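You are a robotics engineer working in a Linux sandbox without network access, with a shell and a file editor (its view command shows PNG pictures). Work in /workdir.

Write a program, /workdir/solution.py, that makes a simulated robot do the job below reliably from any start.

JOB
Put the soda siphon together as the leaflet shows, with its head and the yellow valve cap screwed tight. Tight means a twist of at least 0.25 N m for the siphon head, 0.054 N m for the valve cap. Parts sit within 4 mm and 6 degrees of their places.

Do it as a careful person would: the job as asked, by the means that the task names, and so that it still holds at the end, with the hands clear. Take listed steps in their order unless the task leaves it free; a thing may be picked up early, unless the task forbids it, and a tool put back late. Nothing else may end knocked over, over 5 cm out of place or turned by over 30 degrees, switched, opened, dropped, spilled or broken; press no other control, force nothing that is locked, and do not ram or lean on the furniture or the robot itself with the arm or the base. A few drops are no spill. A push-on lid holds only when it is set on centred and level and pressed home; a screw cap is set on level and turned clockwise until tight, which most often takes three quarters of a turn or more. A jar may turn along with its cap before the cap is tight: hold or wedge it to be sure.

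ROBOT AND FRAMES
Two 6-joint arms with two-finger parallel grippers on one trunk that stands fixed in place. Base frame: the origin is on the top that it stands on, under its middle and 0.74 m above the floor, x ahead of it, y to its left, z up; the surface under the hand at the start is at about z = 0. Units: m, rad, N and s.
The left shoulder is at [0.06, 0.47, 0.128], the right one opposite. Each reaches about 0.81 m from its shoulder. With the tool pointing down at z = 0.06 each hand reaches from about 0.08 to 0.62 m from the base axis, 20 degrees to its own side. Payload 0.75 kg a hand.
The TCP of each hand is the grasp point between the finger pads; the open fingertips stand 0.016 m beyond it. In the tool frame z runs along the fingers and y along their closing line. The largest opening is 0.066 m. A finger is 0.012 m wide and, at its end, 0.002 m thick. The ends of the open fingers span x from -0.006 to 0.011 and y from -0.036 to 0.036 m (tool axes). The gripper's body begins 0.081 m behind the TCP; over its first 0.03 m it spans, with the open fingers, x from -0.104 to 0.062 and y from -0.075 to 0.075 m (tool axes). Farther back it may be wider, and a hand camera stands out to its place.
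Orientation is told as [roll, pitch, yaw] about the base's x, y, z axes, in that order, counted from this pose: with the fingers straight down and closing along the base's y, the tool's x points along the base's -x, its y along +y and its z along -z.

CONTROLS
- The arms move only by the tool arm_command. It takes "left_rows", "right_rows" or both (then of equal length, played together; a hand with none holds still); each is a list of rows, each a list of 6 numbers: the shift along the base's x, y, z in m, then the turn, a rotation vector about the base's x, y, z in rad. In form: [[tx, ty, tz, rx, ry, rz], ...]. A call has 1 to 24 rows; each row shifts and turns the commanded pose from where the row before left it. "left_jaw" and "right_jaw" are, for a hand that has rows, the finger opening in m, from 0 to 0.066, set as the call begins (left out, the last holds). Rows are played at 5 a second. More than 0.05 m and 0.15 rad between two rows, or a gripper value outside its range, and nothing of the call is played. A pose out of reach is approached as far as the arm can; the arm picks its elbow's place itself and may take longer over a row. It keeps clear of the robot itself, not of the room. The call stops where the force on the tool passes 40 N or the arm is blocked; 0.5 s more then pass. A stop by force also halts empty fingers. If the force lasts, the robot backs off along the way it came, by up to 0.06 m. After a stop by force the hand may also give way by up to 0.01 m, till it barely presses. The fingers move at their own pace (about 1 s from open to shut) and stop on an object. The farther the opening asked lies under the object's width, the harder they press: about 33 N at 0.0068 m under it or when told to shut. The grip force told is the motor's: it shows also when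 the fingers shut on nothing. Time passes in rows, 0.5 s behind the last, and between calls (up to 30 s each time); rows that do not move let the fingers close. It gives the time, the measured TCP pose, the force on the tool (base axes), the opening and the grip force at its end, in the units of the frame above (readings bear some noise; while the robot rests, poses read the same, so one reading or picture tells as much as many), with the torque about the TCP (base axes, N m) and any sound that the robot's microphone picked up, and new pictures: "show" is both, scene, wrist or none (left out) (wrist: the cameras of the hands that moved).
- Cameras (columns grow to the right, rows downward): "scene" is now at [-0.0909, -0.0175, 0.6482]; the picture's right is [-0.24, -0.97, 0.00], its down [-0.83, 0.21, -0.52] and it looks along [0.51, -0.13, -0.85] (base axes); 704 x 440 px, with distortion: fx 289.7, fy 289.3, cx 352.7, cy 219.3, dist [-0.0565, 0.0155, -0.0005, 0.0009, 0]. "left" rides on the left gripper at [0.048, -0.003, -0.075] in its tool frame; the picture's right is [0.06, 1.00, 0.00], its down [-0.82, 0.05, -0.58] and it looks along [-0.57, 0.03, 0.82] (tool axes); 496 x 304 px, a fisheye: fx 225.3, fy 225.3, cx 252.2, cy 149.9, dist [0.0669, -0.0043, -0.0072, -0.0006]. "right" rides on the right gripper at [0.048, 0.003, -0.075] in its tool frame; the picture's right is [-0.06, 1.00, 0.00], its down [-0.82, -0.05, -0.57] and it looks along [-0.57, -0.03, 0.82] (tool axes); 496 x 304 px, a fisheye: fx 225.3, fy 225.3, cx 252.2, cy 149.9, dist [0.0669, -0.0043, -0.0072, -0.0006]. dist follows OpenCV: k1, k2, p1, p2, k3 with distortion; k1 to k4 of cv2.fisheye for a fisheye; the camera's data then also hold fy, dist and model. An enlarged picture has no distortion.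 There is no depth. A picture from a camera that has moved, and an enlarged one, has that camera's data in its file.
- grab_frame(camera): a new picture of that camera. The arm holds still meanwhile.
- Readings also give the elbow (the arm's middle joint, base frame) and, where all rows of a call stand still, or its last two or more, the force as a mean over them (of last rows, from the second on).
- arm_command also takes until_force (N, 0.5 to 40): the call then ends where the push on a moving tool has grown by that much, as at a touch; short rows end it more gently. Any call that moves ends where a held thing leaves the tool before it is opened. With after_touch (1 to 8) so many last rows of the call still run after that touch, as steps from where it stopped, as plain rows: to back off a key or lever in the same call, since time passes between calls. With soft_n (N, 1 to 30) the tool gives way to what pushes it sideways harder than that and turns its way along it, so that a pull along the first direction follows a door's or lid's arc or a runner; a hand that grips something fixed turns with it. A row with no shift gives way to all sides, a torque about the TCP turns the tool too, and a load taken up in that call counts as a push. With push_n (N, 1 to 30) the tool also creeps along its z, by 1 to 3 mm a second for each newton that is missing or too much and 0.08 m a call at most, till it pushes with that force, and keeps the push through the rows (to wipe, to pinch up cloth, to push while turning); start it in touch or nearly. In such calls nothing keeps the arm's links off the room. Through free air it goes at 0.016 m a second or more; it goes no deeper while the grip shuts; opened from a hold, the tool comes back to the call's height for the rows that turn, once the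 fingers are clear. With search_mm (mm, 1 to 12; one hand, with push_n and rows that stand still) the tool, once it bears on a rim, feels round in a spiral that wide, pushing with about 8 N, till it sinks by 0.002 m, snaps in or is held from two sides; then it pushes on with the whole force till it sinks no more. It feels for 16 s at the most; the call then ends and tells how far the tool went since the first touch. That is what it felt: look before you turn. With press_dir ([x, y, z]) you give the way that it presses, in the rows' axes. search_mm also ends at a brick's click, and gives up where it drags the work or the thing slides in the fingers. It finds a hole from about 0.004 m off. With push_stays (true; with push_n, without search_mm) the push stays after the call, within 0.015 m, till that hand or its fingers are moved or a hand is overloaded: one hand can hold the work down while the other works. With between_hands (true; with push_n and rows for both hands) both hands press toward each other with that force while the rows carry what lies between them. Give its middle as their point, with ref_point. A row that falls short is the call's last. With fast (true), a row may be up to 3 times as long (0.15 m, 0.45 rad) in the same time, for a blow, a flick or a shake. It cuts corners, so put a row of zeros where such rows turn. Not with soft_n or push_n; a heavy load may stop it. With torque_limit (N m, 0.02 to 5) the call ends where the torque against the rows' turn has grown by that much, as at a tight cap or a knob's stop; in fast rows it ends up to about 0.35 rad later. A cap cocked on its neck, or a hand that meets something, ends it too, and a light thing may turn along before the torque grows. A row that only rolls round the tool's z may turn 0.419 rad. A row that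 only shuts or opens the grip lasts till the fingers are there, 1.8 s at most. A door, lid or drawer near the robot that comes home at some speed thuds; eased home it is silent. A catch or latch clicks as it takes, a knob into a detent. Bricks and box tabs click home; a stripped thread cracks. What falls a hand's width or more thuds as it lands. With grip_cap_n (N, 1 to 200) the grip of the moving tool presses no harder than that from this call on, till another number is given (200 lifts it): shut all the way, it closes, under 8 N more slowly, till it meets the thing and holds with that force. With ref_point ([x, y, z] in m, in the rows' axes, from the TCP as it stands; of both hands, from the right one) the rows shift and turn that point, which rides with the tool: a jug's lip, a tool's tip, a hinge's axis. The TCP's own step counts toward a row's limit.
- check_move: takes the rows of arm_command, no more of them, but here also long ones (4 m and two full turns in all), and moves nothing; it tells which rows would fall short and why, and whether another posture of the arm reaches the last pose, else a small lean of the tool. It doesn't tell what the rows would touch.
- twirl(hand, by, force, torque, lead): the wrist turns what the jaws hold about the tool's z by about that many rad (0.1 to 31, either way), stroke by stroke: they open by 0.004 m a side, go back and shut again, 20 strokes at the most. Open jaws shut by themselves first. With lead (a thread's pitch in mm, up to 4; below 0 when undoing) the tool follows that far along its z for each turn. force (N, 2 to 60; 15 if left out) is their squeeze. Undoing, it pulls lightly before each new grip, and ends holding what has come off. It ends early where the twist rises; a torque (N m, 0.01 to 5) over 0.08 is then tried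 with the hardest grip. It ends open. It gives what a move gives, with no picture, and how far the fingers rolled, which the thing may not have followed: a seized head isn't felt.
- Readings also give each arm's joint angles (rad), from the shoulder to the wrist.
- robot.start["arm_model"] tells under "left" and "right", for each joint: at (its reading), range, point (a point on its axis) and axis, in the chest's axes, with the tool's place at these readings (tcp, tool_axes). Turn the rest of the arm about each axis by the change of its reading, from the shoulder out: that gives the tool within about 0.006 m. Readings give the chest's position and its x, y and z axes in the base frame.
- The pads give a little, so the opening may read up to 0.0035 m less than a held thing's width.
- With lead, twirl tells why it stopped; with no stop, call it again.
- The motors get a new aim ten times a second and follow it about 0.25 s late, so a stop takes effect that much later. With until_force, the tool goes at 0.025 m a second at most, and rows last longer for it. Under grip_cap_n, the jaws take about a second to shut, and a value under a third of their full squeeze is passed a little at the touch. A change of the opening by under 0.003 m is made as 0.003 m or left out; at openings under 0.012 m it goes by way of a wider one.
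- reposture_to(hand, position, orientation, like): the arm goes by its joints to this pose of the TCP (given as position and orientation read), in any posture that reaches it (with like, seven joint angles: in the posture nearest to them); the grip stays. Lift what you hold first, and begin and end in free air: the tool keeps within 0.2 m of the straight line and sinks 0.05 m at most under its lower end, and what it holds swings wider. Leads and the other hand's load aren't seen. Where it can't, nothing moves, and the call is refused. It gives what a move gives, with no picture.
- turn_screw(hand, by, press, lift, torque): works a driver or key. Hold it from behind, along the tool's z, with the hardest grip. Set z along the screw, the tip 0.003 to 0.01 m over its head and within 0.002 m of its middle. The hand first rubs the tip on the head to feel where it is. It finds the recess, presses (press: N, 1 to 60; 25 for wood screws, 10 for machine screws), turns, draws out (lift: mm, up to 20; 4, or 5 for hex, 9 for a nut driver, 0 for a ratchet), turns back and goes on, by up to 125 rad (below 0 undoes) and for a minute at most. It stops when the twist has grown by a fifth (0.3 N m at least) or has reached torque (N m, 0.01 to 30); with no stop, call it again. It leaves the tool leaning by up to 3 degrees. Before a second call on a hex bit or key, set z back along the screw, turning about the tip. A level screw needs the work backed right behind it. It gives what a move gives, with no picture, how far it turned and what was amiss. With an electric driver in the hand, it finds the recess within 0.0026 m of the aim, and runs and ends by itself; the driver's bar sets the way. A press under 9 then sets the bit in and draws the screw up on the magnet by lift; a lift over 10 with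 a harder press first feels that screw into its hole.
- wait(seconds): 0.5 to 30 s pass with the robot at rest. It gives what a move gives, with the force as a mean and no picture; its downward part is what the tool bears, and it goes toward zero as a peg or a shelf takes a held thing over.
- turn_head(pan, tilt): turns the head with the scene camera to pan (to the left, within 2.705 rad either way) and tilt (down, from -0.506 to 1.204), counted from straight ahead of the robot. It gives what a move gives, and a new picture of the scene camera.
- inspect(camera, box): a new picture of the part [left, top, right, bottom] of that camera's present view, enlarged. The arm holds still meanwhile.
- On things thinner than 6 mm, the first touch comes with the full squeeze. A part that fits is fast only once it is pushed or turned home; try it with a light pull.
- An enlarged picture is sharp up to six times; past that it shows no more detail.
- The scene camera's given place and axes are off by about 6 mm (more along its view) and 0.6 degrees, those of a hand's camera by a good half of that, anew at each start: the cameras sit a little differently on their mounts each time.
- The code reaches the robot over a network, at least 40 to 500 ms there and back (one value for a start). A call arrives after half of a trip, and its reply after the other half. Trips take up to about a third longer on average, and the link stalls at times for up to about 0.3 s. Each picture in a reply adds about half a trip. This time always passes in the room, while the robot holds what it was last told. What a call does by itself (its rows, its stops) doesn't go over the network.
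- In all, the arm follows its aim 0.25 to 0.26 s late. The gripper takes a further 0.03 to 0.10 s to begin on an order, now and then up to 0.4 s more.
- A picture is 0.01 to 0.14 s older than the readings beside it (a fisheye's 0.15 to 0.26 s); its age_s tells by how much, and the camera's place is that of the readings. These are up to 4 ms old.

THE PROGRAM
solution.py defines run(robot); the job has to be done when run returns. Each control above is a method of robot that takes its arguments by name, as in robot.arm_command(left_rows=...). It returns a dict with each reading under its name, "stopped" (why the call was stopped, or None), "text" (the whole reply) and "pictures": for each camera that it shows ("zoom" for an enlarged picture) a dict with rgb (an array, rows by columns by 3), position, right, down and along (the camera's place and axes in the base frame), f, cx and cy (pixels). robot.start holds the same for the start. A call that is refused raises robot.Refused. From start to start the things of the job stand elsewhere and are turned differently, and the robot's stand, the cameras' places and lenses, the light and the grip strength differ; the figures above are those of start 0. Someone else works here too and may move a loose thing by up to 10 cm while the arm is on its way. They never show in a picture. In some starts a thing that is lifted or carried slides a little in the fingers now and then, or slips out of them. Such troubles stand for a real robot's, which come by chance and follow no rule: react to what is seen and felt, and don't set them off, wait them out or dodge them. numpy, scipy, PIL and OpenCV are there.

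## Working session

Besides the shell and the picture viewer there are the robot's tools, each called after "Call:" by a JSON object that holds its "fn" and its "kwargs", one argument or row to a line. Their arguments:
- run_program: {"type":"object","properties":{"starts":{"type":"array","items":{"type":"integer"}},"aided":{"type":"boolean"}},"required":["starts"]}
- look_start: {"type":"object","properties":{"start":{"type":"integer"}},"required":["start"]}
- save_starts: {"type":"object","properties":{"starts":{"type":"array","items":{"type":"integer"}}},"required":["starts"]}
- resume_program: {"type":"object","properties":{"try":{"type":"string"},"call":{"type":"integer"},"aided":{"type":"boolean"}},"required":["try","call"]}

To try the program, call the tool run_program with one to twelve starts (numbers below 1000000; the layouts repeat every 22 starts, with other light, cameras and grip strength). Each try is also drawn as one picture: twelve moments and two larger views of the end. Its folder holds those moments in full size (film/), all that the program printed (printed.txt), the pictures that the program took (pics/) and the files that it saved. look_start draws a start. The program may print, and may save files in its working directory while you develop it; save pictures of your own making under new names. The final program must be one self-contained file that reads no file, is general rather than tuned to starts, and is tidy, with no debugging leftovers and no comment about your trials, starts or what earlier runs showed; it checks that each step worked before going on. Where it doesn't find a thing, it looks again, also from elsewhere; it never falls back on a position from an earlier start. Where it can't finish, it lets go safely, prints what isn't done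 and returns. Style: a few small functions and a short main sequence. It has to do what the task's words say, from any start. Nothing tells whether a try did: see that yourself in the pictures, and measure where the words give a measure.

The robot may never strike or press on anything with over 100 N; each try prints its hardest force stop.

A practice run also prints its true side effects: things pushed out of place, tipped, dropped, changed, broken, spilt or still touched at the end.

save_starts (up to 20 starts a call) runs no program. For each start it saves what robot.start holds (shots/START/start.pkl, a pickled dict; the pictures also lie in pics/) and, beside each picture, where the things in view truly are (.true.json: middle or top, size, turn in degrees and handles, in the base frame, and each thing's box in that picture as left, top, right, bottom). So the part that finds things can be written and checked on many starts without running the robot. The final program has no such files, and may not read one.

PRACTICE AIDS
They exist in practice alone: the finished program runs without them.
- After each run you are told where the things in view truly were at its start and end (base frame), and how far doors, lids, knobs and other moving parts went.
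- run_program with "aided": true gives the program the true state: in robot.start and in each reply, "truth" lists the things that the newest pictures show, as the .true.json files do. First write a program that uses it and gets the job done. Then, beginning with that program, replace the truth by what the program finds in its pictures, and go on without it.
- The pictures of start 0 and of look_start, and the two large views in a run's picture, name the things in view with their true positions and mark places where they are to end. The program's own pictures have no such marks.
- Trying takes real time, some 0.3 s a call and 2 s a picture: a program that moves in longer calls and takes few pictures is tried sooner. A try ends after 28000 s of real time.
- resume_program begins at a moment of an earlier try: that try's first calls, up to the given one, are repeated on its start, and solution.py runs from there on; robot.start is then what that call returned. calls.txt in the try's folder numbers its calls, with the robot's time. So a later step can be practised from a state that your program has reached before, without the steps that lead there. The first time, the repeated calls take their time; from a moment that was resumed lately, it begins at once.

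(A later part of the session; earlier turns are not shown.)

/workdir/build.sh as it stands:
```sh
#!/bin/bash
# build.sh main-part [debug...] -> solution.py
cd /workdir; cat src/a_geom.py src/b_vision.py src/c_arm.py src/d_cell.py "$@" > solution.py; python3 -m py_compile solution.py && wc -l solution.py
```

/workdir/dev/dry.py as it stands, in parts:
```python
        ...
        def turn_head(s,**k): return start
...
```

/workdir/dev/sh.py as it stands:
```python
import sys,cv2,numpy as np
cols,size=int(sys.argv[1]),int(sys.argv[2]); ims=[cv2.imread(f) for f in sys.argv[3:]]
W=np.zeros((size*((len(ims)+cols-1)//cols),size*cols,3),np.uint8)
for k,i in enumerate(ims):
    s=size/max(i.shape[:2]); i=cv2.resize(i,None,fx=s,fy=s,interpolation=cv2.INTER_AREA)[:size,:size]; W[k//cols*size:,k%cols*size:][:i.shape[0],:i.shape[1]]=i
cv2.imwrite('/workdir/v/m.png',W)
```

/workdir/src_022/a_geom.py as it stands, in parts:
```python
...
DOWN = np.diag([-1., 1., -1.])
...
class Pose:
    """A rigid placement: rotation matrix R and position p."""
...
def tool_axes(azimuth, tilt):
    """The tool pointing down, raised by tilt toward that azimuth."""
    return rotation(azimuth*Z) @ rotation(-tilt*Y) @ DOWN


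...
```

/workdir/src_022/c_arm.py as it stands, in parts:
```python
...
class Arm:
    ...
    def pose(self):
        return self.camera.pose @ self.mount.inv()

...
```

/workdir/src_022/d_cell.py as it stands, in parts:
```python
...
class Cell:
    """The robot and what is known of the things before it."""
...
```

```bash
cd /workdir; grep -n "" runs/022_start35/log.txt | sed -n 8,75p | cut -c1-330
```

```text
8:[ 14   36s   21w   3c] right jaws 0.066 {} -> 0.0659 0.0
9:[ 15   36s   22w   3c] ==== checkpoint neck sleeve call 15
10:[ 18   39s   25w   3c]   locate s.bot 88/254 d5.1 (array([207.,   7., 111.]), -90) (array([204.,  -1., 111.]), -122.0)
11:[ 20   39s   26w   3c]   locate s.tub 83/176 d2.9 (array([ 75., 144., 108.]), -90) (array([ 74., 139., 108.]), -127.0)
12:[ 26   39s   36w   7c]   locate s.hea 12/337 d6.5, s.hea 10/442 d1.1, s.hea 84/398 d5.0 (array([ 191., -199.,   35.]), -50) (array([ 185., -209.,   36.]), -50.0)
13:[ 28   39s   37w   7c]   locate s.sle 87/212 d1.0 (array([160., 257.,  33.]), -90) (array([159., 250.,  34.]), -127.0)
14:[ 30   39s   39w   7c]   locate s.rin 85/129 d2.2 (array([119., 201.,  35.]), -90) (array([116., 195.,  35.]), -127.0)
15:[ 32   39s   41w   7c]   locate s.cap 94/60 d3.1 (array([ 125., -321.,    9.]), -90) (array([ 119., -331.,    9.]), -61.0)
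16:[ 33   54s   42w   7c] left jaws 0.061 {} -> 0.061 0.0
17:[ 35   66s   49w   9c] left move by [ -70. -192. -134.] to [200. 257. 134.] err [-0.9  0.9  2.4] [ 0.   0.8 -0. ] q [-0.69  0.    2.01 -0.38  1.62  2.52] w 0.061
18:[ 37   68s   50w   9c]   see l.sle 87/210 d10.3  | [-48.3 248.   33.7] tilt [ 0. -0.] true [-45. 251.  34.] 0 y-127.0 off[ 0.3 -0.2  0.3  1.4  0.5  0.8]
19:[ 45   77s   54w   9c] left glide by [-23.7  -9.  -42.8] err [-0.2  0.5 -0.1] [-0.   0.1 -0.1] left 42 34 24 15 6 1 0 -0 side 0.5 0.6 1.2 0.7 0.3 0.6 0.4 0.5 F [-1.1, 1.1, -0.7] w 0.061
20:[ 47   78s   56w   9c]   see l.sle 88/256 d0.2  | [-48.1 247.5  33.7] tilt [0. 0.] true [-45. 251.  34.] 0 y-127.0 off[ 0.3 -0.2  0.3  1.4  0.4  0.9]
21:[ 56   89s   61w   9c] left glide by [-13.9  -0.6 -25.8] err [-0.1 -0.3  0.6] [-0.1 -0.1 -0.1] left 27 22 18 14 11 7 3 1 0 side 0.4 0.3 0.7 0.6 0.5 0.6 0.8 0.5 0.5 F [-1.5, 1.0, -0.9] w 0.061
22:[ 58   91s   62w   9c]   see l.sle 96/276 d0.4  | [-48.1 247.2  33.7] tilt [-0.  0.] true [-45. 251.  34.] 0 y-127.0 off[ 0.3 -0.3  0.2  1.4  0.5  0.9]
23:[ 58   91s   62w   9c] left glide by [-0.2  0.1 -1.1] err [ 0.2 -0.1  1.1] [-0.1 -0.2 -0.2] left  side  F [-2.1, 2.5, -0.6] w 0.061
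24:[ 59   94s   64w   9c] left jaws 0.0 {'grip_cap_n': 200} -> 0.0336 30.6
25:[ 67  103s   71w   9c] left glide by [ 0.  0. 43.] err [-0.2 -0.3 -0. ] [-0.1  0.2  0.4] left 37 30 24 18 13 6 0 0 side 0.8 0.2 0.4 0.9 0.1 0.7 0.5 0.3 F [0.3, 0.1, -0.3] w 0.0336
26:[ 69  104s   72w  10c]   see l.sle 88/303 d0.4  | [-48.5 246.5  76.8] tilt [-0.1  0.2] true [-46. 251.  77.] 0 y-127.0 off[ 0.3 -0.3  0.2  1.4  0.5  0.9]
27:[ 70  112s   79w  11c]    !! arm_command stopped in row 21 (left hand): the held thing left the tool; the commanded pose is now the measured one ['heard: thud', 'stopped in row 21 (left hand): the held thing left the tool; the commanded pose is now the measured one']
28:[ 70  112s   79w  11c] left move by [  43. -244.  203.] to [206.  10. 314.] err [ 19.4 116.  -83.5] [ 15.5 -12.4 -37. ] q [-1.01 -0.06  1.66 -0.25  1.33  1.27] w 0.0
29:[ 70  112s   79w  11c] SETBACK the left arm was stopped (stopped in row 21 (left hand): the held thing left the tool; the commanded pose is now the measured one)
30:[ 72  114s   82w  12c]   see l.sle 3/170 d8.1  | [ 25.2 121.8 196.8] tilt [ 10.5 -16.4] true [-130.   57.   15.] 84 y-64.0 off[ 0.3 -0.3  0.2  1.4  0.5  0.9]
31:[ 74  116s   84w  13c]   see l.sle 13/239 d24.3  | [ 25.2 121.9 196.7] tilt [ 10.5 -16.4] true [-130.   57.   15.] 84 y-64.0 off[ 0.3 -0.3  0.2  1.4  0.5  0.9]
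32:[ 74  116s   84w  13c] SETBACK the neck sleeve is not where it was seen
33:[ 77  130s   91w  14c] left move by [ 45. 324.  40.] to [270. 450. 270.] err [ 0.3 -1.3 -2.4] [0.2 0.3 0. ] q [-0.1  -0.41  1.85 -0.03  1.8  -0.11] w 0.0
34:[ 79  131s   93w  14c]   see s.bot 86/204 d3.9  | [ -0.1  -0.2 111. ] tilt [ 0.1 -0.1] true [  0.   0. 111.] 0 y-122.0
35:[ 80  136s   94w  14c] left jaws 0.066 {} -> 0.0659 0.1
36:[ 82  147s  100w  15c] left move by [  27. -359.   12.] to [300.  84. 280.] err [-0.1  0.7  4.4] [ 0.5 -0.9  0.3] q [-0.6   0.51  1.53 -1.74  1.95 -1.17] w 0.0659
37:[ 84  148s  102w  15c]   see l.bot 93/171 d9.6  | [ -0.  -0. 111.] tilt [ 0. -0.] true [  0.   0. 111.] 0 y-122.0 off[ 0.5  0.2 -0.1  1.3  1.1  0.3]
38:[ 87  150s  107w  18c]   see l.bot 94/161 d0.4, s.bot 90/129 d1.3, l.sle 47/148 d4.9, s.sle 40/171 d2.6, l.sle 47/148 d4.9, s.sle 40/171 d2.6  | [ -0.1  -0.1 199.5] tilt [-0.1  0.1] true [-130.   57.   15.] 84 y-64.0 off[ 0.5  0.2 -0.1  1.2  1.1  0.4]
39:[ 89  165s  115w  19c] left move by [-29. 360. -11.] to [270. 450. 270.] err [ 1.3 -0.9 -4.3] [ 0.2  0.9 -0.1] q [-0.1  -0.41  1.85 -0.03  1.79 -0.1 ] w 0.0659
40:[ 91  166s  117w  19c]   see s.tub 88/206 d0.4  | [-132.3  138.4  108. ] tilt [ 0. -0.] true [-130.  140.  108.] 0 y-127.0
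41:[ 93  168s  118w  19c]   see s.hea 85/349 d3.6  | [ -15.9 -204.2   35.5] tilt [-0. -0.] true [ -19. -208.   36.] 0 y-50.0
42:[110  168s  149w  30c]   locate s.sle 6/237 d0.8, s.sle 6/241 d1.6, s.sle 7/258 d2.4, s.sle 8/190 d0.1, s.sle 11/190 d1.9, s.sle 4/241 d2.1, s.sle 4/203 d0.8, s.sle 23/226 d1.7, s.sle 4/276 d3.3, s.sle 6/293 d3.6, s.sle 21/162 d22.5, s.sle 6/290 d0.7, s.sle 20/277 d0.5, s.sle 6/286 d10.8, s.sle 6/336 d1.6, s.sle 76/193 d2.2, 
43:[112  191s  152w  30c]   see s.rin 81/147 d2.7  | [-88.8 196.1  35. ] tilt [-0. -0.] true [-88. 196.  35.] 0 y-127.0
44:[114  193s  154w  30c]   see s.cap 100/89 d3.0  | [ -82.5 -327.3    9. ] tilt [ 0.  -0.1] true [ -85. -330.    9.] 0 y-61.0
45:[115  196s  155w  31c] left jaws 0.061 {} -> 0.061 0.1
46:[117  208s  164w  32c] left move by [-126. -347. -184.] to [144. 102.  82.] err [-0.9  1.   4.4] [ 0.1 -1.   0.1] q [-0.98  0.2   2.   -0.86  1.16 -1.05] w 0.061
47:[119  209s  165w  32c]   see l.sle 89/240 d3.2  | [-131.5   58.3   15.3] tilt [-40.   74.5] true [-130.   57.   15.] 84 y-64.0 off[ 0.6 -0.   0.   1.7  1.5  0.4]
48:[134  227s  184w  32c] left glide by [-24.2 -17.7 -41.7] err [-0.4 -1.   2.3] [0.2 0.3 0.4] left 42 33 26 17 7 3 2 2 2 1 1 1 1 1 1 side 1.0 0.7 0.7 0.4 0.9 0.5 1.8 1.9 2.0 1.9 2.0 2.0 2.0 2.1 2.2 F [-0.1, 1.8, 5.1] w 0.061
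49:[136  228s  187w  32c]   see l.sle 90/332 d1.5  | [-131.2   57.9   15.3] tilt [-39.7  74.6] true [-130.   62.   15.] 84 y-64.0 off[ 0.6 -0.   0.1  1.8  1.5  0.4]
50:[140  233s  194w  32c] left glide by [-14.3  -8.5 -24.9] err [12.5  5.1 25. ] [-0.4  0.2  0.3] left 30 29 28 28 side 0.2 1.7 3.0 3.4 F [-0.7, 6.3, 6.9] w 0.0611
51:[140  233s  194w  32c] SETBACK the hand does not get to the neck sleeve
52:[144  253s  212w  34c] left move by [153. 367. 222.] to [270. 450. 270.] err [-0.7 -1.7 -3.1] [0.1 0.7 0.2] q [-0.1  -0.41  1.85 -0.04  1.79 -0.11] w 0.061
53:[146  254s  214w  34c]   see s.bot 88/281 d3.6  | [  0.1  -0.  111. ] tilt [0.  0.1] true [  0.   0. 111.] 0 y-120.0
54:[148  256s  216w  34c]   see s.tub 88/205 d1.9  | [-132.5  137.9  108. ] tilt [ 0. -0.] true [-130.  140.  108.] 0 y-127.0
55:[150  258s  218w  34c]   see s.hea 82/377 d2.6  | [ -16.1 -204.8   35.5] tilt [-0. -0.] true [ -18. -207.   36.] 0 y-50.0
56:[152  261s  220w  35c]   see s.rin 86/141 d1.9  | [-89.5 195.7  35. ] tilt [-0.  0.] true [-87. 196.  35.] 0 y-127.0
57:[154  263s  222w  35c]   see s.sle 77/203 d2.7  | [-129.9   57.8   15.3] tilt [-41.  74.] true [-129.   58.   15.] 84 y-64.0
58:[156  265s  224w  35c]   see s.cap 100/87 d4.0  | [ -83.2 -328.2    9. ] tilt [ 0.  -0.1] true [ -84. -329.    9.] 0 y-61.0
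59:[157  267s  226w  35c] left jaws 0.061 {} -> 0.061 0.0
60:[160  284s  236w  37c] left move by [-128. -338. -185.] to [146. 101.  82.] err [0.5 2.3 3.6] [ 0.3 -0.7 -0.2] q [-0.97  0.22  1.99 -0.84  1.19 -1.04] w 0.061
61:[162  286s  238w  37c]   see l.sle 85/242 d11.2  | [-131.4   56.    15.3] tilt [-41.1  73.8] true [-129.   58.   15.] 84 y-64.0 off[ 0.5 -0.3  0.4  1.3  0.9 -0. ]
62:[177  303s  256w  37c] left glide by [-28.1 -24.7 -39.2] err [-0.4 -1.   2.3] [-0.   0.3  0.5] left 45 36 26 18 10 3 2 1 1 1 1 1 1 1 1 side 1.2 0.4 0.3 0.2 0.4 1.5 2.1 2.4 2.4 2.2 2.1 2.2 2.2 2.3 2.3 F [-0.2, 3.8, 5.4] w 0.061
63:[179  304s  259w  37c]   see l.sle 89/331 d1.0  | [-130.8   56.1   15.3] tilt [-40.8  74. ] true [-129.   63.   15.] 84 y-64.0 off[ 0.5 -0.3  0.4  1.4  0.9 -0. ]
64:[183  310s  265w  37c] left glide by [-13.9  -8.  -24.9] err [12.2  4.4 25.5] [-0.7  0.1  0.3] left 30 29 28 28 side 0.4 2.7 3.6 3.8 F [0.6, 3.3, 9.8] w 0.0613
65:[183  310s  265w  37c] SETBACK the hand does not get to the neck sleeve
66:[188  333s  285w  39c] left move by [153. 368. 222.] to [270. 450. 270.] err [ 0.1 -1.5 -3.3] [ 0.1  0.8 -0.1] q [-0.1  -0.4   1.84 -0.03  1.8  -0.09] w 0.061
67:[190  334s  286w  39c]   see s.bot 89/281 d4.1  | [  0.   -0.1 111. ] tilt [0. 0.] true [  0.   0. 111.] 0 y-118.0
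68:[192  336s  288w  39c]   see s.tub 88/210 d1.2  | [-131.9  138.1  108. ] tilt [ 0. -0.] true [-128.  141.  108.] 0 y-127.0
69:[194  338s  290w  40c]   see s.hea 83/356 d2.1  | [ -15.4 -204.6   35.5] tilt [-0. -0.] true [ -16. -206.   36.] 0 y-50.0
70:[196  341s  292w  40c]   see s.rin 83/144 d1.9  | [-89.2 195.8  35. ] tilt [ 0. -0.] true [-85. 196.  35.] 0 y-127.0
71:[198  343s  294w  41c]   see s.sle 74/203 d3.4  | [-128.7   57.1   15.3] tilt [-41.  74.] true [-127.   59.   15.] 84 y-64.0
72:[200  346s  296w  41c]   see s.cap 95/88 d4.3  | [ -82.9 -328.6    9. ] tilt [ 0.  -0.1] true [ -82. -328.    9.] 0 y-61.0
73:[201  348s  298w  42c] left jaws 0.061 {} -> 0.061 0.1
74:[203  360s  306w  43c] left move by [-137. -336. -181.] to [137. 106.  86.] err [-0.4  2.5  1.7] [ 0.8 -0.5  0.4] q [-1.02  0.09  2.11 -0.83  1.   -0.97] w 0.061
75:[205  362s  308w  44c]   see l.sle 87/241 d9.9  | [-130.1   55.2   15.3] tilt [-41.4  73.6] true [-127.   59.   15.] 84 y-64.0 off[ 0.5 -0.4  0.4  1.1  0.6 -0.1]
```

View /workdir/runs/022_start35/film.png

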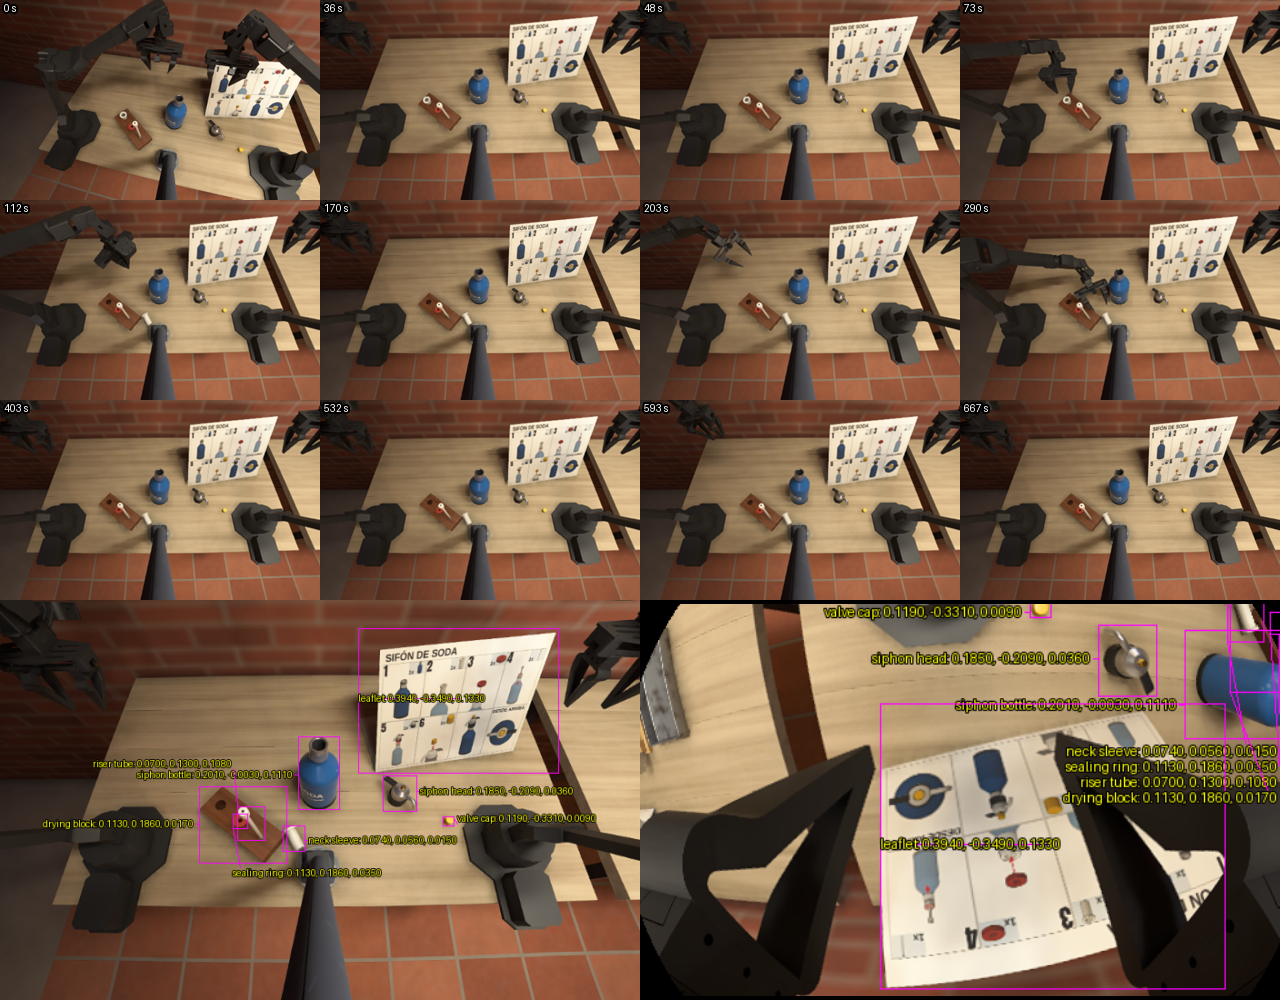

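```bash
cd /workdir; awk '/checkpoint siphon head/{f=1} f' runs/022_start26/log.txt | grep -v "jaws\|see s\.\(bot\|cap\)" | head -62 | cut -c1-270
```

```text
[370  467s  496w  79c] ==== checkpoint siphon head call 370
[372  481s  505w  80c] right move by [ -35. -371.   46.] to [ 220. -450.  330.] err [ 1.3  1.2 -2.1] [-0.3 -0.2 -0. ] q [ 0.12 -0.53  1.72  0.01  2.05  0.13] w 0.0659
[375  495s  513w  82c] left move by [ 63.  -4. -88.] to [204.  -3. 199.] err [-0.8  0.9  9.7] [ 0.4 -1.2 -0.2] q [-0.85  0.61  1.41 -1.49  1.78 -1.08] w 0.0634
[377  496s  515w  82c]   see l.bot 80/155 d11.3  | [ -0.1  -0.1 111. ] tilt [ 0.1 -0. ] true [  0.   0. 111.] 0 y-110.0 off[-0.3  0.   0.2 -1.4 -1.2  1.9]
[385  503s  518w  82c] left glide by [-40.5 -23.1 -23.4] err [0.4 0.1 0.6] [ 0.1 -0.4  0.4] left 44 35 26 18 8 1 1 1 side 0.6 1.4 1.9 1.4 1.0 0.1 0.4 0.4 F [2.3, -1.1, -0.5] w 0.0634
[387  504s  520w  83c]   see l.bot 75/213 d0.8  | [  0.   0. 111.] tilt [-0.  0.] true [  0.   0. 111.] 0 y-110.0 off[-0.3 -0.1  0.1 -1.1 -1.3  1.9]
[395  512s  524w  83c] left glide by [-21.8 -12.6  -6.7] err [ 0.3 -0.  -1.1] [ 0.2  0.3 -0.3] left 22 18 14 10 6 2 0 -0 side 0.9 0.3 0.4 0.2 0.6 1.3 1.2 1.2 F [2.1, -1.5, -1.6] w 0.0634
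[397  513s  526w  84c]   see l.bot 73/234 d0.3  | [ -0.  -0. 111.] tilt [ 0. -0.] true [  0.   0. 111.] 0 y-110.0 off[-0.3 -0.1  0.1 -1.2 -1.3  1.9]
[397  513s  526w  84c] left glide by [-0.1  0.1  0.9] err [ 0.1 -0.1 -0.9] [ 0.1  0.3 -0.4] left  side  F [2.1, -2.2, -2.4] w 0.0634
[405  523s  545w  84c] left glide by [ 0.  0. 10.] err [ 0.2 -0.4 -0.3] [-0.3 -0.1  0.4] left 10 10 8 6 1 0 0 side 0.7 0.7 0.3 1.2 0.9 0.2 0.5 F [3.4, -5.0, -7.5] w 0.0367
[413  530s  561w  84c] left glide by [ 9.8 35.4  0.3] err [ 0.1  0.3 -0.4] [ 0.1 -0.1 -0.2] left 31 24 18 12 5 1 0 -0 side 0.9 1.1 0.4 0.5 0.5 0.9 0.3 0.4 F [-2.0, 2.3, -9.1] w 0.0367
[421  537s  578w  84c] left glide by [ -0.1  -0.3 -10.6] err [-0.4 -0.1  1.2] [-0.2 -0.1 -0.6] left 10 7 4 1 1 1 1 1 side 0.2 0.6 0.7 0.6 0.6 0.5 0.4 0.4 F [-0.8, 1.0, -5.4] w 0.0367
[423  542s  581w  84c] left move by [52. 29. 11.] to [210.  27. 199.] err [-1.6 -0.5 -1.4] [-0.1 -0.  -0.2] q [-0.82  0.58  1.52 -1.44  1.81 -1.06] w 0.0547
[425  554s  589w  86c] left move by [ 62. 423.  72.] to [270. 450. 270.] err [ 2.2 -0.7 -4.2] [-0.2  1.2  0.4] q [-0.08 -0.39  1.84  0.01  1.84 -0.13] w 0.0547
[428  566s  597w  88c] right move by [ -94.  303. -224.] to [ 125. -146.  104.] err [-0.1 -1.6  1.2] [-0.  -0.1  0.1] q [ 1.37 -0.03  2.02 -0.    1.15  1.15] w 0.0659
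[430  567s  599w  89c]   see r.hea 56/324 d1.8  | [ -26.1 -140.9   35.5] tilt [-0.  0.] true [ -27. -142.   36.] 0 y-84.0 off[ 0.3 -0.1  0.3 -0.4 -1.2 -0. ]
[437  574s  603w  89c] right glide by [  0.2   2.8 -51.1] err [ 0.1 -0.2  0.4] [-0.3  0.  -0.2] left 43 35 26 16 7 1 0 side 0.0 0.3 0.5 0.2 1.4 0.2 0.2 F [-0.6, -0.8, -2.5] w 0.0659
[439  576s  605w  90c]   see r.hea 56/401 d0.3  | [ -25.8 -141.4   35.5] tilt [0. 0.] true [ -27. -142.   36.] 0 y-84.0 off[ 0.4 -0.1  0.3 -0.5 -1.2 -0. ]
[448  585s  610w  90c] right glide by [ -0.    0.1 -30.2] err [ 0.  -0.8 -0.1] [-0.2  0.1  0.2] left 27 23 18 15 12 8 5 0 -0 side 0.6 0.7 1.1 0.6 0.3 0.5 1.2 0.6 0.8 F [-0.7, -4.0, -2.2] w 0.0659
[450  586s  612w  92c]   see r.hea 58/360 d0.3  | [ -25.7 -141.6   35.5] tilt [0. 0.] true [ -27. -142.   36.] 0 y-84.0 off[ 0.4 -0.1  0.3 -0.5 -1.1 -0. ]
[452  589s  614w  92c] right glide by [ 0.1  0.6 -0.2] err [0.8 0.3 0.7] [-0.1 -0.2 -0.6] left -0 -0 side 0.8 1.1 F [-0.5, -1.4, -1.0] w 0.0659
[458  596s  619w  92c] right glide by [ 0.  0. 15.] err [-0.   0.9  0.2] [0.4 0.2 0.1] left 10 5 1 0 -0 side 0.3 1.1 0.8 0.4 0.9 F [-0.8, 1.4, -2.1] w 0.0479
[460  597s  622w  93c]   see r.hea 53/323 d0.6  | [ -25.6 -140.1   50.8] tilt [0.3 0.2] true [ -27. -141.   51.] 0 y-84.0 off[ 0.4 -0.1  0.3 -0.6 -1.1 -0.1]
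[461  606s  632w  95c]    !! arm_command stopped in row 20 (right hand): the held thing left the tool; the commanded pose is now the measured one ['heard: thud', 'stopped in row 20 (right hand): the held thing left the tool; the commanded pose is now the measured one']
[461  606s  632w  95c] right move by [  93. -306.  288.] to [ 220. -450.  330.] err [ -41.8  213.5 -146.6] [-0.2  2.3 19.9] q [ 1.03 -0.24  1.98  0.1   1.52  0.68] w 0.0
[461  606s  632w  95c] SETBACK the right arm was stopped (stopped in row 20 (right hand): the held thing left the tool; the commanded pose is now the measured one)
[463  607s  634w  96c]   see r.hea 3/177 d0.5  | [  26.9 -232.3  192. ] tilt [-2.5  7.8] true [-117. -306.   23.] 102 y-101.0 off[ 0.4 -0.1  0.3 -0.6 -1.1 -0.1]
[465  610s  636w  97c]   see r.hea 0/115 d10.3  | [  26.8 -232.3  191.9] tilt [-2.5  7.8] true [-117. -306.   23.] 102 y-101.0 off[ 0.4 -0.1  0.3 -0.6 -1.1 -0.1]
[465  610s  636w  97c] SETBACK the siphon head is not where it was seen
[468  622s  644w  98c] right move by [  42. -213.  147.] to [ 220. -450.  330.] err [ 0.1  1.4 -1.3] [0.3 0.3 0.1] q [ 0.11 -0.52  1.71  0.03  2.07  0.12] w 0.0
[473  636s  653w 101c] left move by [ -12. -398.   13.] to [256.  57. 280.] err [-1.2  0.9  4.1] [ 0.6 -1.1  0. ] q [-0.72  0.55  1.46 -1.73  1.99 -1.21] w 0.0657
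[475  637s  654w 101c]   see l.bot 92/113 d12.2  | [  0.  -0. 111.] tilt [0. 0.] true [  0.   0. 111.] 0 y-110.0 off[-0.1  0.1 -0.5 -0.7 -0.9  1.5]
[478  639s  659w 104c]   see l.bot 87/104 d0.3, s.bot 87/59 d1.0, l.hea 3/254 d5.4, s.hea 1/387 d4.3, l.hea 3/254 d5.4, s.hea 1/387 d4.3  | [ -0.   -0.1 241. ] tilt [ 0.1 -0. ] true [-117. -306.   23.] 102 y-101.0 off[-0.1  0.1 -0.5 -0.8 -1.1  1.5]
[480  654s  668w 105c] left move by [ 13. 397. -16.] to [270. 450. 270.] err [ 1.7 -1.8 -4.2] [-0.1  1.2  0.1] q [-0.09 -0.4   1.86 -0.    1.83 -0.12] w 0.0657
[493  654s  702w 127c]   locate s.hea 14/444 d0.4, s.hea 9/416 d3.3, s.hea 14/430 d7.5, s.hea 14/380 d1.9, s.hea 11/428 d3.3, s.hea 11/365 d2.4, s.hea 10/421 d1.4, s.hea 9/372 d1.4, s.hea 6/476 d3.2, s.hea 66/441 d4.7, s.hea 65/434 d1.8, s.hea 35/415 d2.3, s.hea 67/441 
[497  680s  709w 128c]   locate s.cap 88/74 d1.3 (array([  22., -359.,    9.]), -90) (array([  21., -358.,    9.]), -36.0)
[501  698s  718w 129c] right move by [-206.  156. -231.] to [  10. -292.  100.] err [ 1.2 -1.6  1.6] [0.5 0.2 0. ] q [ 2.1  -0.03  2.22 -0.24  1.61 -0.28] w 0.0659
[503  699s  720w 130c]   see r.hea 70/267 d6.1  | [-117.8 -308.1   22.8] tilt [-66.  -78.5] true [-117. -306.   23.] 102 y-101.0 off[ 0.1  1.2 -0.6 -0.2 -0.4  0.2]
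[511  707s  724w 130c] right glide by [ 23.3 -17.7 -37.3] err [-0.7 -0.1  0.1] [ 0.1 -0.2  0.2] left 39 30 21 12 2 1 0 0 side 0.7 0.8 0.4 0.6 0.6 1.3 0.3 0.6 F [0.0, 2.8, -2.1] w 0.0659
[513  708s  726w 132c]   see r.hea 68/327 d0.7  | [-118.2 -307.3   22.7] tilt [-65.8 -78.7] true [-117. -306.   23.] 102 y-101.0 off[ 0.1  1.1 -0.6 -0.1 -0.5  0.3]
[520  716s  730w 132c]    !! arm_command None ["right hand out of reach, approached as far as the arm can: row 1 (row 1: the arm would meet the robot's body; short by 0.004 m and 0.0 rad)"]
[521  716s  731w 132c]    !! arm_command None ["right hand out of reach, approached as far as the arm can: row 1 (row 1: the arm would meet the robot's body; short by 0.003 m and 0.0 rad)"]
[522  717s  732w 132c]    !! arm_command None ["right hand out of reach, approached as far as the arm can: row 1 (row 1: the arm would meet the robot's body; short by 0.004 m and 0.0 rad)"]
[523  718s  732w 132c] right glide by [ 12.5 -10.3 -24.4] err [-3.7  1.1  8.2] [-0.7 -0.2  0.1] left 25 21 17 15 11 7 6 6 6 9 side 1.1 0.4 0.5 0.6 0.3 0.6 0.7 0.5 0.3 2.1 F [0.3, -0.7, -4.8] w 0.0659
[525  719s  735w 133c]   see r.hea 66/337 d0.5  | [-117.1 -308.4   22.8] tilt [-65.9 -78.5] true [-117. -307.   22.] 101 y-102.0 off[ 0.1  1.2 -0.5 -0.2 -0.1  0.3]
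[531  726s  739w 133c] right glide by [ 4.3 -1.7 -9.1] err [0.2 0.7 1.2] [0.6 0.3 0.3] left 9 5 1 1 1 1 side 1.6 0.7 0.1 0.7 0.5 0.9 F [-2.3, 3.2, -3.7] w 0.0659
[538  734s  745w 133c] right glide by [ 0.  0. 15.] err [-0.1  0.2  1. ] [-0.1  0.5 -0.5] left 9 3 1 -1 -1 -1 side 0.7 0.6 1.1 1.2 0.5 0.2 F [-0.3, 1.1, -1.6] w 0.048
[540  735s  747w 134c]   see r.hea 61/246 d0.6  | [-116.8 -311.2   38.6] tilt [-64.2 -78.7] true [-117. -306.   39.] 100 y-100.0 off[ 0.1  1.3 -0.4  0.2  0.5  0.6]
[541  742s  754w 136c]    !! arm_command stopped in row 10 (right hand): the held thing left the tool; the commanded pose is now the measured one ['stopped in row 10 (right hand): the held thing left the tool; the commanded pose is now the measured one']
[541  742s  754w 136c] right move by [116.  29.  30.] to [ 162. -293.   84.] err [-122.7   11.1    6. ] [-93.7  74.6 122.6] q [ 2.   -0.11  2.3  -0.31  1.47 -0.22] w 0.0
[541  742s  754w 136c] SETBACK the right arm was stopped (stopped in row 10 (right hand): the held thing left the tool; the commanded pose is now the measured one)
[543  743s  756w 137c]   see   | [-122.3 -267.7   75.8] tilt [-66.1 -68.6] true [ -79. -319.   23.] 102 y-136.0 off[ 0.1  1.3 -0.4  0.2  0.5  0.6]
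[545  745s  759w 138c]   see r.hea 1/76 d15.9  | [-122.2 -267.8   75.8] tilt [-66.1 -68.6] true [ -79. -319.   23.] 102 y-136.0 off[ 0.1  1.3 -0.4  0.2  0.5  0.6]
[545  745s  759w 138c] SETBACK the siphon head is not where it was seen
[548  761s  768w 140c] right move by [ 180. -168.  240.] to [ 220. -450.  330.] err [-0.4  0.  -2.4] [-0.1  0.8  0.1] q [ 0.11 -0.54  1.73  0.01  2.04  0.1 ] w 0.0
[553  776s  777w 142c] left move by [  -9. -395.   14.] to [256.  57. 280.] err [-2.1  1.6  4.8] [ 0.4 -0.8 -0.1] q [-0.72  0.55  1.47 -1.73  1.99 -1.21] w 0.0657
[555  777s  778w 142c]   see l.bot 88/109 d12.1  | [  0.  -0. 111.] tilt [0. 0.] true [  0.   0. 111.] 0 y-110.0 off[-0.1  0.2 -0.5 -0.7 -0.9  1.5]
[558  778s  783w 145c]   see l.bot 89/98 d0.0, s.bot 100/69 d0.9, l.hea 1/285 d5.3, s.hea 10/400 d1.8, l.hea 1/285 d5.3, s.hea 10/400 d1.8  | [ -0.1  -0.1 241. ] tilt [ 0. -0.] true [ -79. -319.   23.] 102 y-136.0 off[-0.1  0.1 -0.5 -0.7 -1.   1.4]
[560  794s  792w 147c] left move by [ 13. 396. -17.] to [270. 450. 270.] err [ 2.1 -1.  -5.4] [0.2 1.  0.1] q [-0.09 -0.4   1.86  0.    1.82 -0.12] w 0.0657
[576  794s  857w 189c]   locate s.hea 11/416 d3.4, s.hea 14/423 d1.7, s.hea 14/378 d1.8, s.hea 19/402 d0.9, s.hea 11/422 d5.2, s.hea 13/386 d8.5, s.hea 11/389 d4.0, s.hea 7/440 d1.6, s.hea 9/430 d1.3, s.hea 17/334 d6.4, s.hea 14/368 d7.4, s.hea 12/335 d1.8, s.hea 16/301
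[581  856s  869w 191c] right move by [-151.  156. -230.] to [  64. -295.  100.] err [ 0.2 -0.5  2.3] [0.7 0.4 0.1] q [ 1.67 -0.02  2.21 -0.1   1.64 -0.14] w 0.0659
[583  857s  872w 192c]   see r.hea 68/264 d5.3  | [ -81.2 -320.1   23.1] tilt [-98.9 -25.1] true [ -79. -319.   23.] 102 y-136.0 off[ 0.   0.5 -0.2 -0.1 -0.9  0. ]
```

View /workdir/runs/022_start26/film.png

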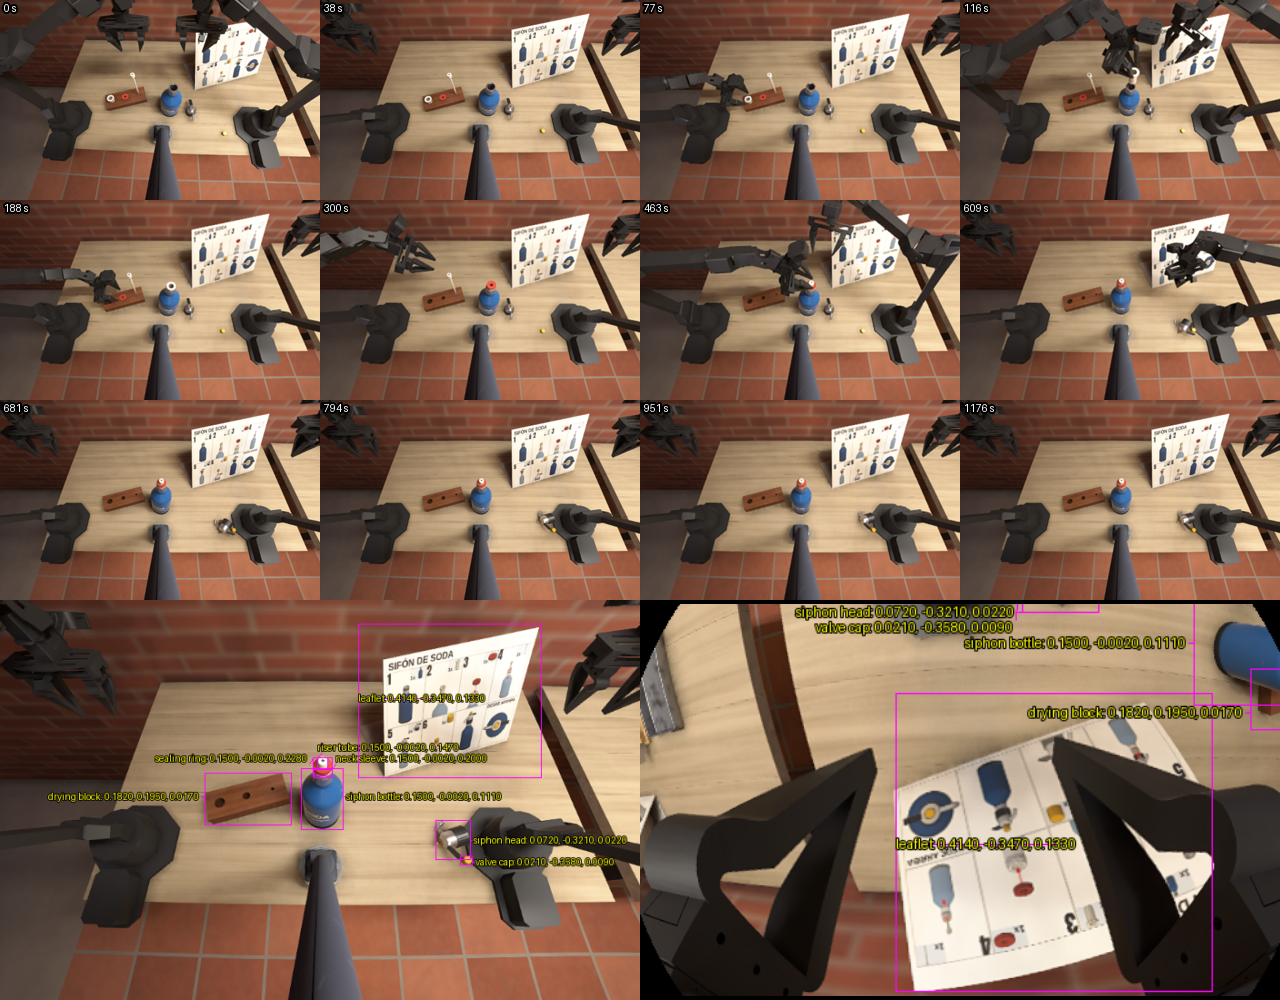

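```bash
cd /workdir; awk '/^\[583/{f=1} f' runs/022_start26/log.txt | grep -v "jaws\|see s\.\(bot\|cap\)" | head -14 | cut -c1-250; python3 dev/sh.py 3 520 runs/022_start26/o{430,450,460,525,540}_right_head.jpg $(ls runs/022_start26/o59*_right_head.jpg | head -1); grep -B4 -A3 SETBACK runs/022_start30/log.txt runs/022_start24/log.txt -h | cut -c1-300
```

```text
[583  857s  872w 192c]   see r.hea 68/264 d5.3  | [ -81.2 -320.1   23.1] tilt [-98.9 -25.1] true [ -79. -319.   23.] 102 y-136.0 off[ 0.   0.5 -0.2 -0.1 -0.9  0. ]
[596  869s  877w 192c] right glide by [  8.  -27.7 -38.4] err [0.2 0.4 0.2] [-0.4 -0.  -0.3] left 40 31 22 13 4 1 1 -1 -1 -0 -0 0 0 side 1.0 0.9 1.0 0.3 0.7 0.6 0.5 0.4 0.2 1.0 1.4 0.2 0.4 F [-1.3, 2.0, -2.2] w 0.0659
[598  870s  880w 194c]   see r.hea 69/333 d0.4  | [ -80.9 -320.    23.1] tilt [-98.8 -25.2] true [ -79. -319.   23.] 102 y-136.0 off[ 0.   0.5 -0.2 -0.1 -0.9  0. ]
[604  877s  883w 194c]    !! arm_command None ["right hand out of reach, approached as far as the arm can: row 1 (row 1: the arm would meet the robot's body; short by 0.007 m and 0.017 rad)"]
[606  879s  884w 194c]    !! arm_command None ["right hand out of reach, approached as far as the arm can: row 1 (row 1: the arm would meet the robot's body; short by 0.004 m and 0.0 rad)"]
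[607  879s  884w 194c] right glide by [  3.3 -15.9 -24.5] err [-0.5  4.2 14.9] [ 1.5  0.1 -0.1] left 25 22 18 14 10 10 10 9 15 side 0.5 0.7 1.1 0.5 1.4 1.5 1.2 1.3 4.8 F [0.9, -1.0, -5.3] w 0.0659
[607  879s  884w 194c] SETBACK the hand does not get to the siphon head
[610  886s  887w 194c] right move by [-5. 24. 39.] to [  69. -306.   92.] err [-1.1  5.4 12.1] [ 1.8  0.2 -0.2] q [ 1.63 -0.08  2.24 -0.09  1.63 -0.16] w 0.0659
[612  897s  894w 195c] right move by [ 152. -150.  226.] to [ 220. -450.  330.] err [ 0.4  1.8 -1.7] [-0.2  0.4  0.1] q [ 0.12 -0.53  1.72  0.01  2.06  0.13] w 0.0659
[616  900s  897w 196c]   see s.hea 80/373 d3.0  | [ -81.5 -321.4   23.2] tilt [-98.2 -27.1] true [ -78. -319.   22.] 101 y-137.0
[621  914s  906w 198c] right move by [-152.  153. -230.] to [  64. -296.  100.] err [ 0.3 -1.   0.8] [ 0.4 -0.   0.2] q [ 1.67 -0.02  2.22 -0.11  1.63 -0.14] w 0.0659
[623  916s  908w 199c]   see r.hea 66/260 d4.2  | [ -80.8 -322.2   23.1] tilt [-98.6 -25.9] true [ -78. -319.   22.] 101 y-137.0 off[ 0.   0.8 -0.2 -0.  -0.5  0. ]
[631  924s  912w 199c] right glide by [  8.5 -26.3 -36.4] err [ 0.1 -0.4  0.4] [ 0.1 -0.2 -0. ] left 38 28 19 11 2 0 -0 0 side 0.5 0.7 0.9 0.6 0.9 1.0 0.6 0.6 F [1.5, -2.9, -1.0] w 0.0659
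[633  925s  914w 200c]   see r.hea 73/325 d0.5  | [ -80.6 -322.5   23.1] tilt [-98.7 -25.8] true [ -78. -319.   22.] 101 y-137.0 off[ 0.   0.8 -0.2  0.  -0.4  0. ]
[126  143s  140w  24c]   see l.bot 76/157 d0.6, r.bot 79/219 d0.3, s.bot 80/68 d0.8, l.sle 87/180 d0.3, r.sle 56/169 d0.3, s.sle 39/71 d0.3, s.sle 51/65 d0.2  | [  0.2   0.6 207.4] tilt [-0.5 -0. ] true [  1.   0. 208.] 1 y-112.0 off[-0.7  1.4 -1.7  0.7 -1.8 -0.7]
[127  148s  143w  24c] left jaws 0.053000000000000005 {} -> 0.0527 0.1
[128  151s  145w  24c] left move by [-0. 18. 43.] to [129. -53. 286.] err [-0.6 -0.   2.6] [-0.3  0.1 -0.1] q [-1.41  0.26  1.09 -0.07  1.34  0.13] w 0.0527
[132  152s  150w  27c]   see l.bot 73/112 d3.1, r.bot 91/165 d0.3, s.bot 82/123 d1.7, l.sle 77/172 d3.5, r.sle 54/152 d1.1, s.sle 62/143 d0.9, ODDS r.sleeve, r.sle 46/116 d2.9  | [  0.3  -1.7 196.8] tilt [-3.4  0.9] true [  0.   1. 200.] 0 y-114.0 off[-0.1 -0.4  2.6 -1.1 -7.4  0.6]
[132  152s  150w  27c] SETBACK the neck sleeve is not seen in its place
[135  168s  160w  28c] left move by [141. 506. -15.] to [270. 450. 270.] err [ 1.1 -1.9 -4.3] [-0.2  0.6 -0.2] q [-0.09 -0.4   1.81  0.01  1.93 -0.1 ] w 0.0527
[137  178s  166w  29c] right move by [ 109. -241.   47.] to [ 220. -450.  330.] err [1.1 2.  1.6] [ 0.2 -0.3  0.3] q [ 0.14 -0.48  1.69  0.01  2.04  0.05] w 0.0661
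[139  179s  168w  30c]   see s.bot 75/179 d4.6  | [ -0.1  -0.1 111. ] tilt [ 0. -0.] true [  0.   0. 111.] 0 y-63.0
--
[548  810s 1054w 118c]   see r.cap 94/67 d8.1  | [ -34.2 -284.6    9. ] tilt [0. 0.] true [ -33. -289.    9.] 0 y-64.0 off[-0.8  0.3 -0.4  3.5  0.1  2.6]
[555  816s 1057w 118c] right glide by [  0.7  -6.7 -47.4] err [-0.2 -0.   1.2] [ 0.1  0.1 -0.1] left 40 31 23 14 5 1 1 side 0.5 0.1 0.7 0.8 1.0 0.3 0.3 F [1.0, -1.4, 1.3] w 0.0459
[557  817s 1059w 119c]   see r.cap 3/95 d4.2, r.cap 1/106 d3.6  | [ -34.2 -284.6    9. ] tilt [0. 0.] true [  14. -215.    9.] 0 y-72.0 off[-0.8  0.3 -0.4  3.5  0.1  2.6]
[559  819s 1060w 119c]   see r.cap 2/67 d2.2  | [ -34.2 -284.6    9. ] tilt [0. 0.] true [  14. -215.    9.] 0 y-72.0 off[-0.8  0.3 -0.4  3.5  0.1  2.6]
[559  819s 1060w 119c] SETBACK the valve cap is not where it was seen
[562  833s 1068w 121c] right move by [ 102. -118.  279.] to [ 220. -450.  330.] err [-1.   1.1  0. ] [-0.1  0.2 -0.2] q [ 0.13 -0.53  1.72 -0.05  2.05  0.08] w 0.0459
[564  834s 1069w 121c]   see s.bot 88/142 d1.1  | [ -0.   0. 111.] tilt [-0. -0.] true [  0.   0. 111.] 0 y-59.0
[566  835s 1070w 121c]   see   | [ -34.3 -284.7    9. ] tilt [0. 0.] true [  14. -215.    9.] 0 y-72.0
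```

View /workdir/v/m.png

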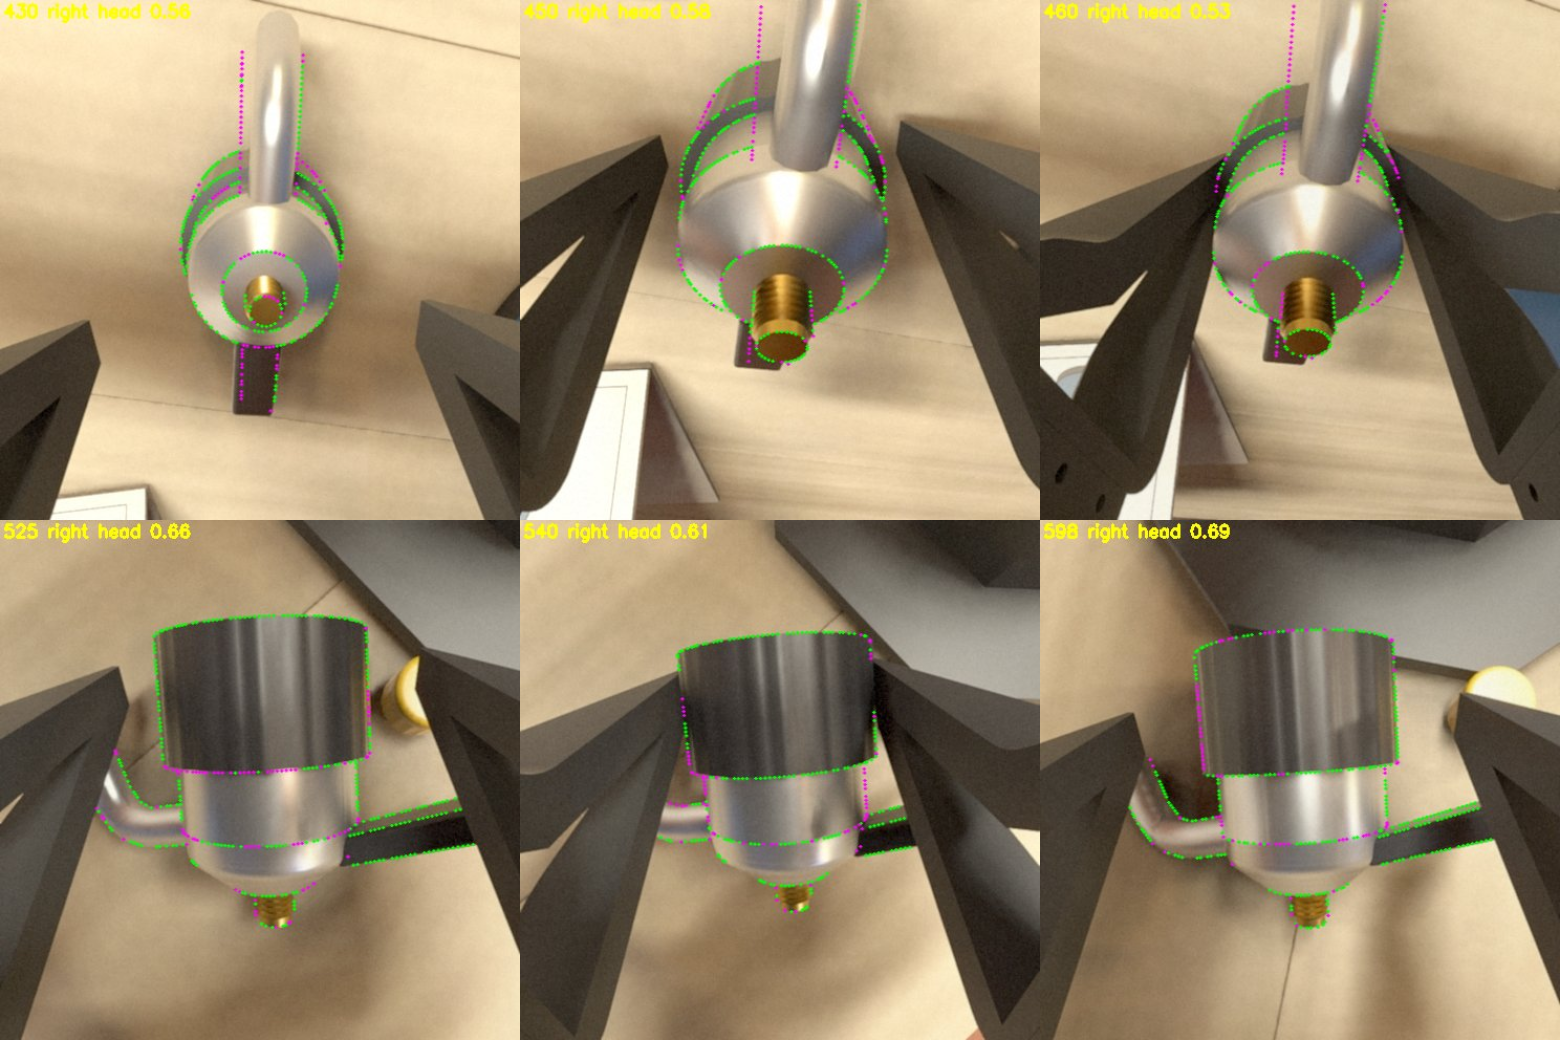

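```bash
cd /workdir; cat > src/t2.py <<'E'

def run(robot):
    cell = Cell(robot); f = open('probe.txt', 'w'); import re
    R, L = cell.right, cell.left
    def probe(arm, poses, tag):
        prev, rows = Pose(DOWN, arm.pose.p), []
        for p in poses: rows.append((p - prev).tolist()); prev = p
        try: r = robot.check_move(**{arm.side + '_rows': rows})
        except Exception as e: print(tag, 'refused', e, file=f); return
        print(tag, '|', {k: v for k, v in r.items() if k not in ('pictures',) and not k.startswith(('left_', 'right_', 'chest'))}, file=f, flush=True)
    for az in (0, 45, 90, 120):
        d = np.array([np.cos(np.radians(az)), np.sin(np.radians(az)), 0])
        for z in (0.02, 0.06):
            for name, Rm in (('down', tool_axes(np.radians(az), 0)), ('in.7', tool_axes(np.radians(az), -0.7))):
                probe(R, [Pose(Rm, R.shoulder*[1, 1, 0] + 0.25*d + 0.2*Z)] + [Pose(Rm, R.shoulder*[1, 1, 0] + r*d + z*Z) for r in np.arange(0.2, 0.085, -0.005)], f'base az{az} z{z} {name}')
    for az in (0, 45, 90):
        d = np.array([np.cos(np.radians(az)), np.sin(np.radians(az)), 0])
        for name, Rm in (('down', tool_axes(np.radians(az), 0)), ('in.5', tool_axes(np.radians(az), -0.5))):
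            probe(L, [Pose(Rm, 0.2*d + 0.2*Z)] + [Pose(Rm, r*d + 0.02*Z) for r in np.arange(0.14, 0.025, -0.005)], f'mast az{az} {name}')
    for pan, tilt in ((0, 1.15), (0.6, 0.9), (-0.6, 0.9), (0, 0.7)): robot.turn_head(pan=pan, tilt=tilt)
E
./build.sh src/t2.py
```

```text
887 solution.py
```

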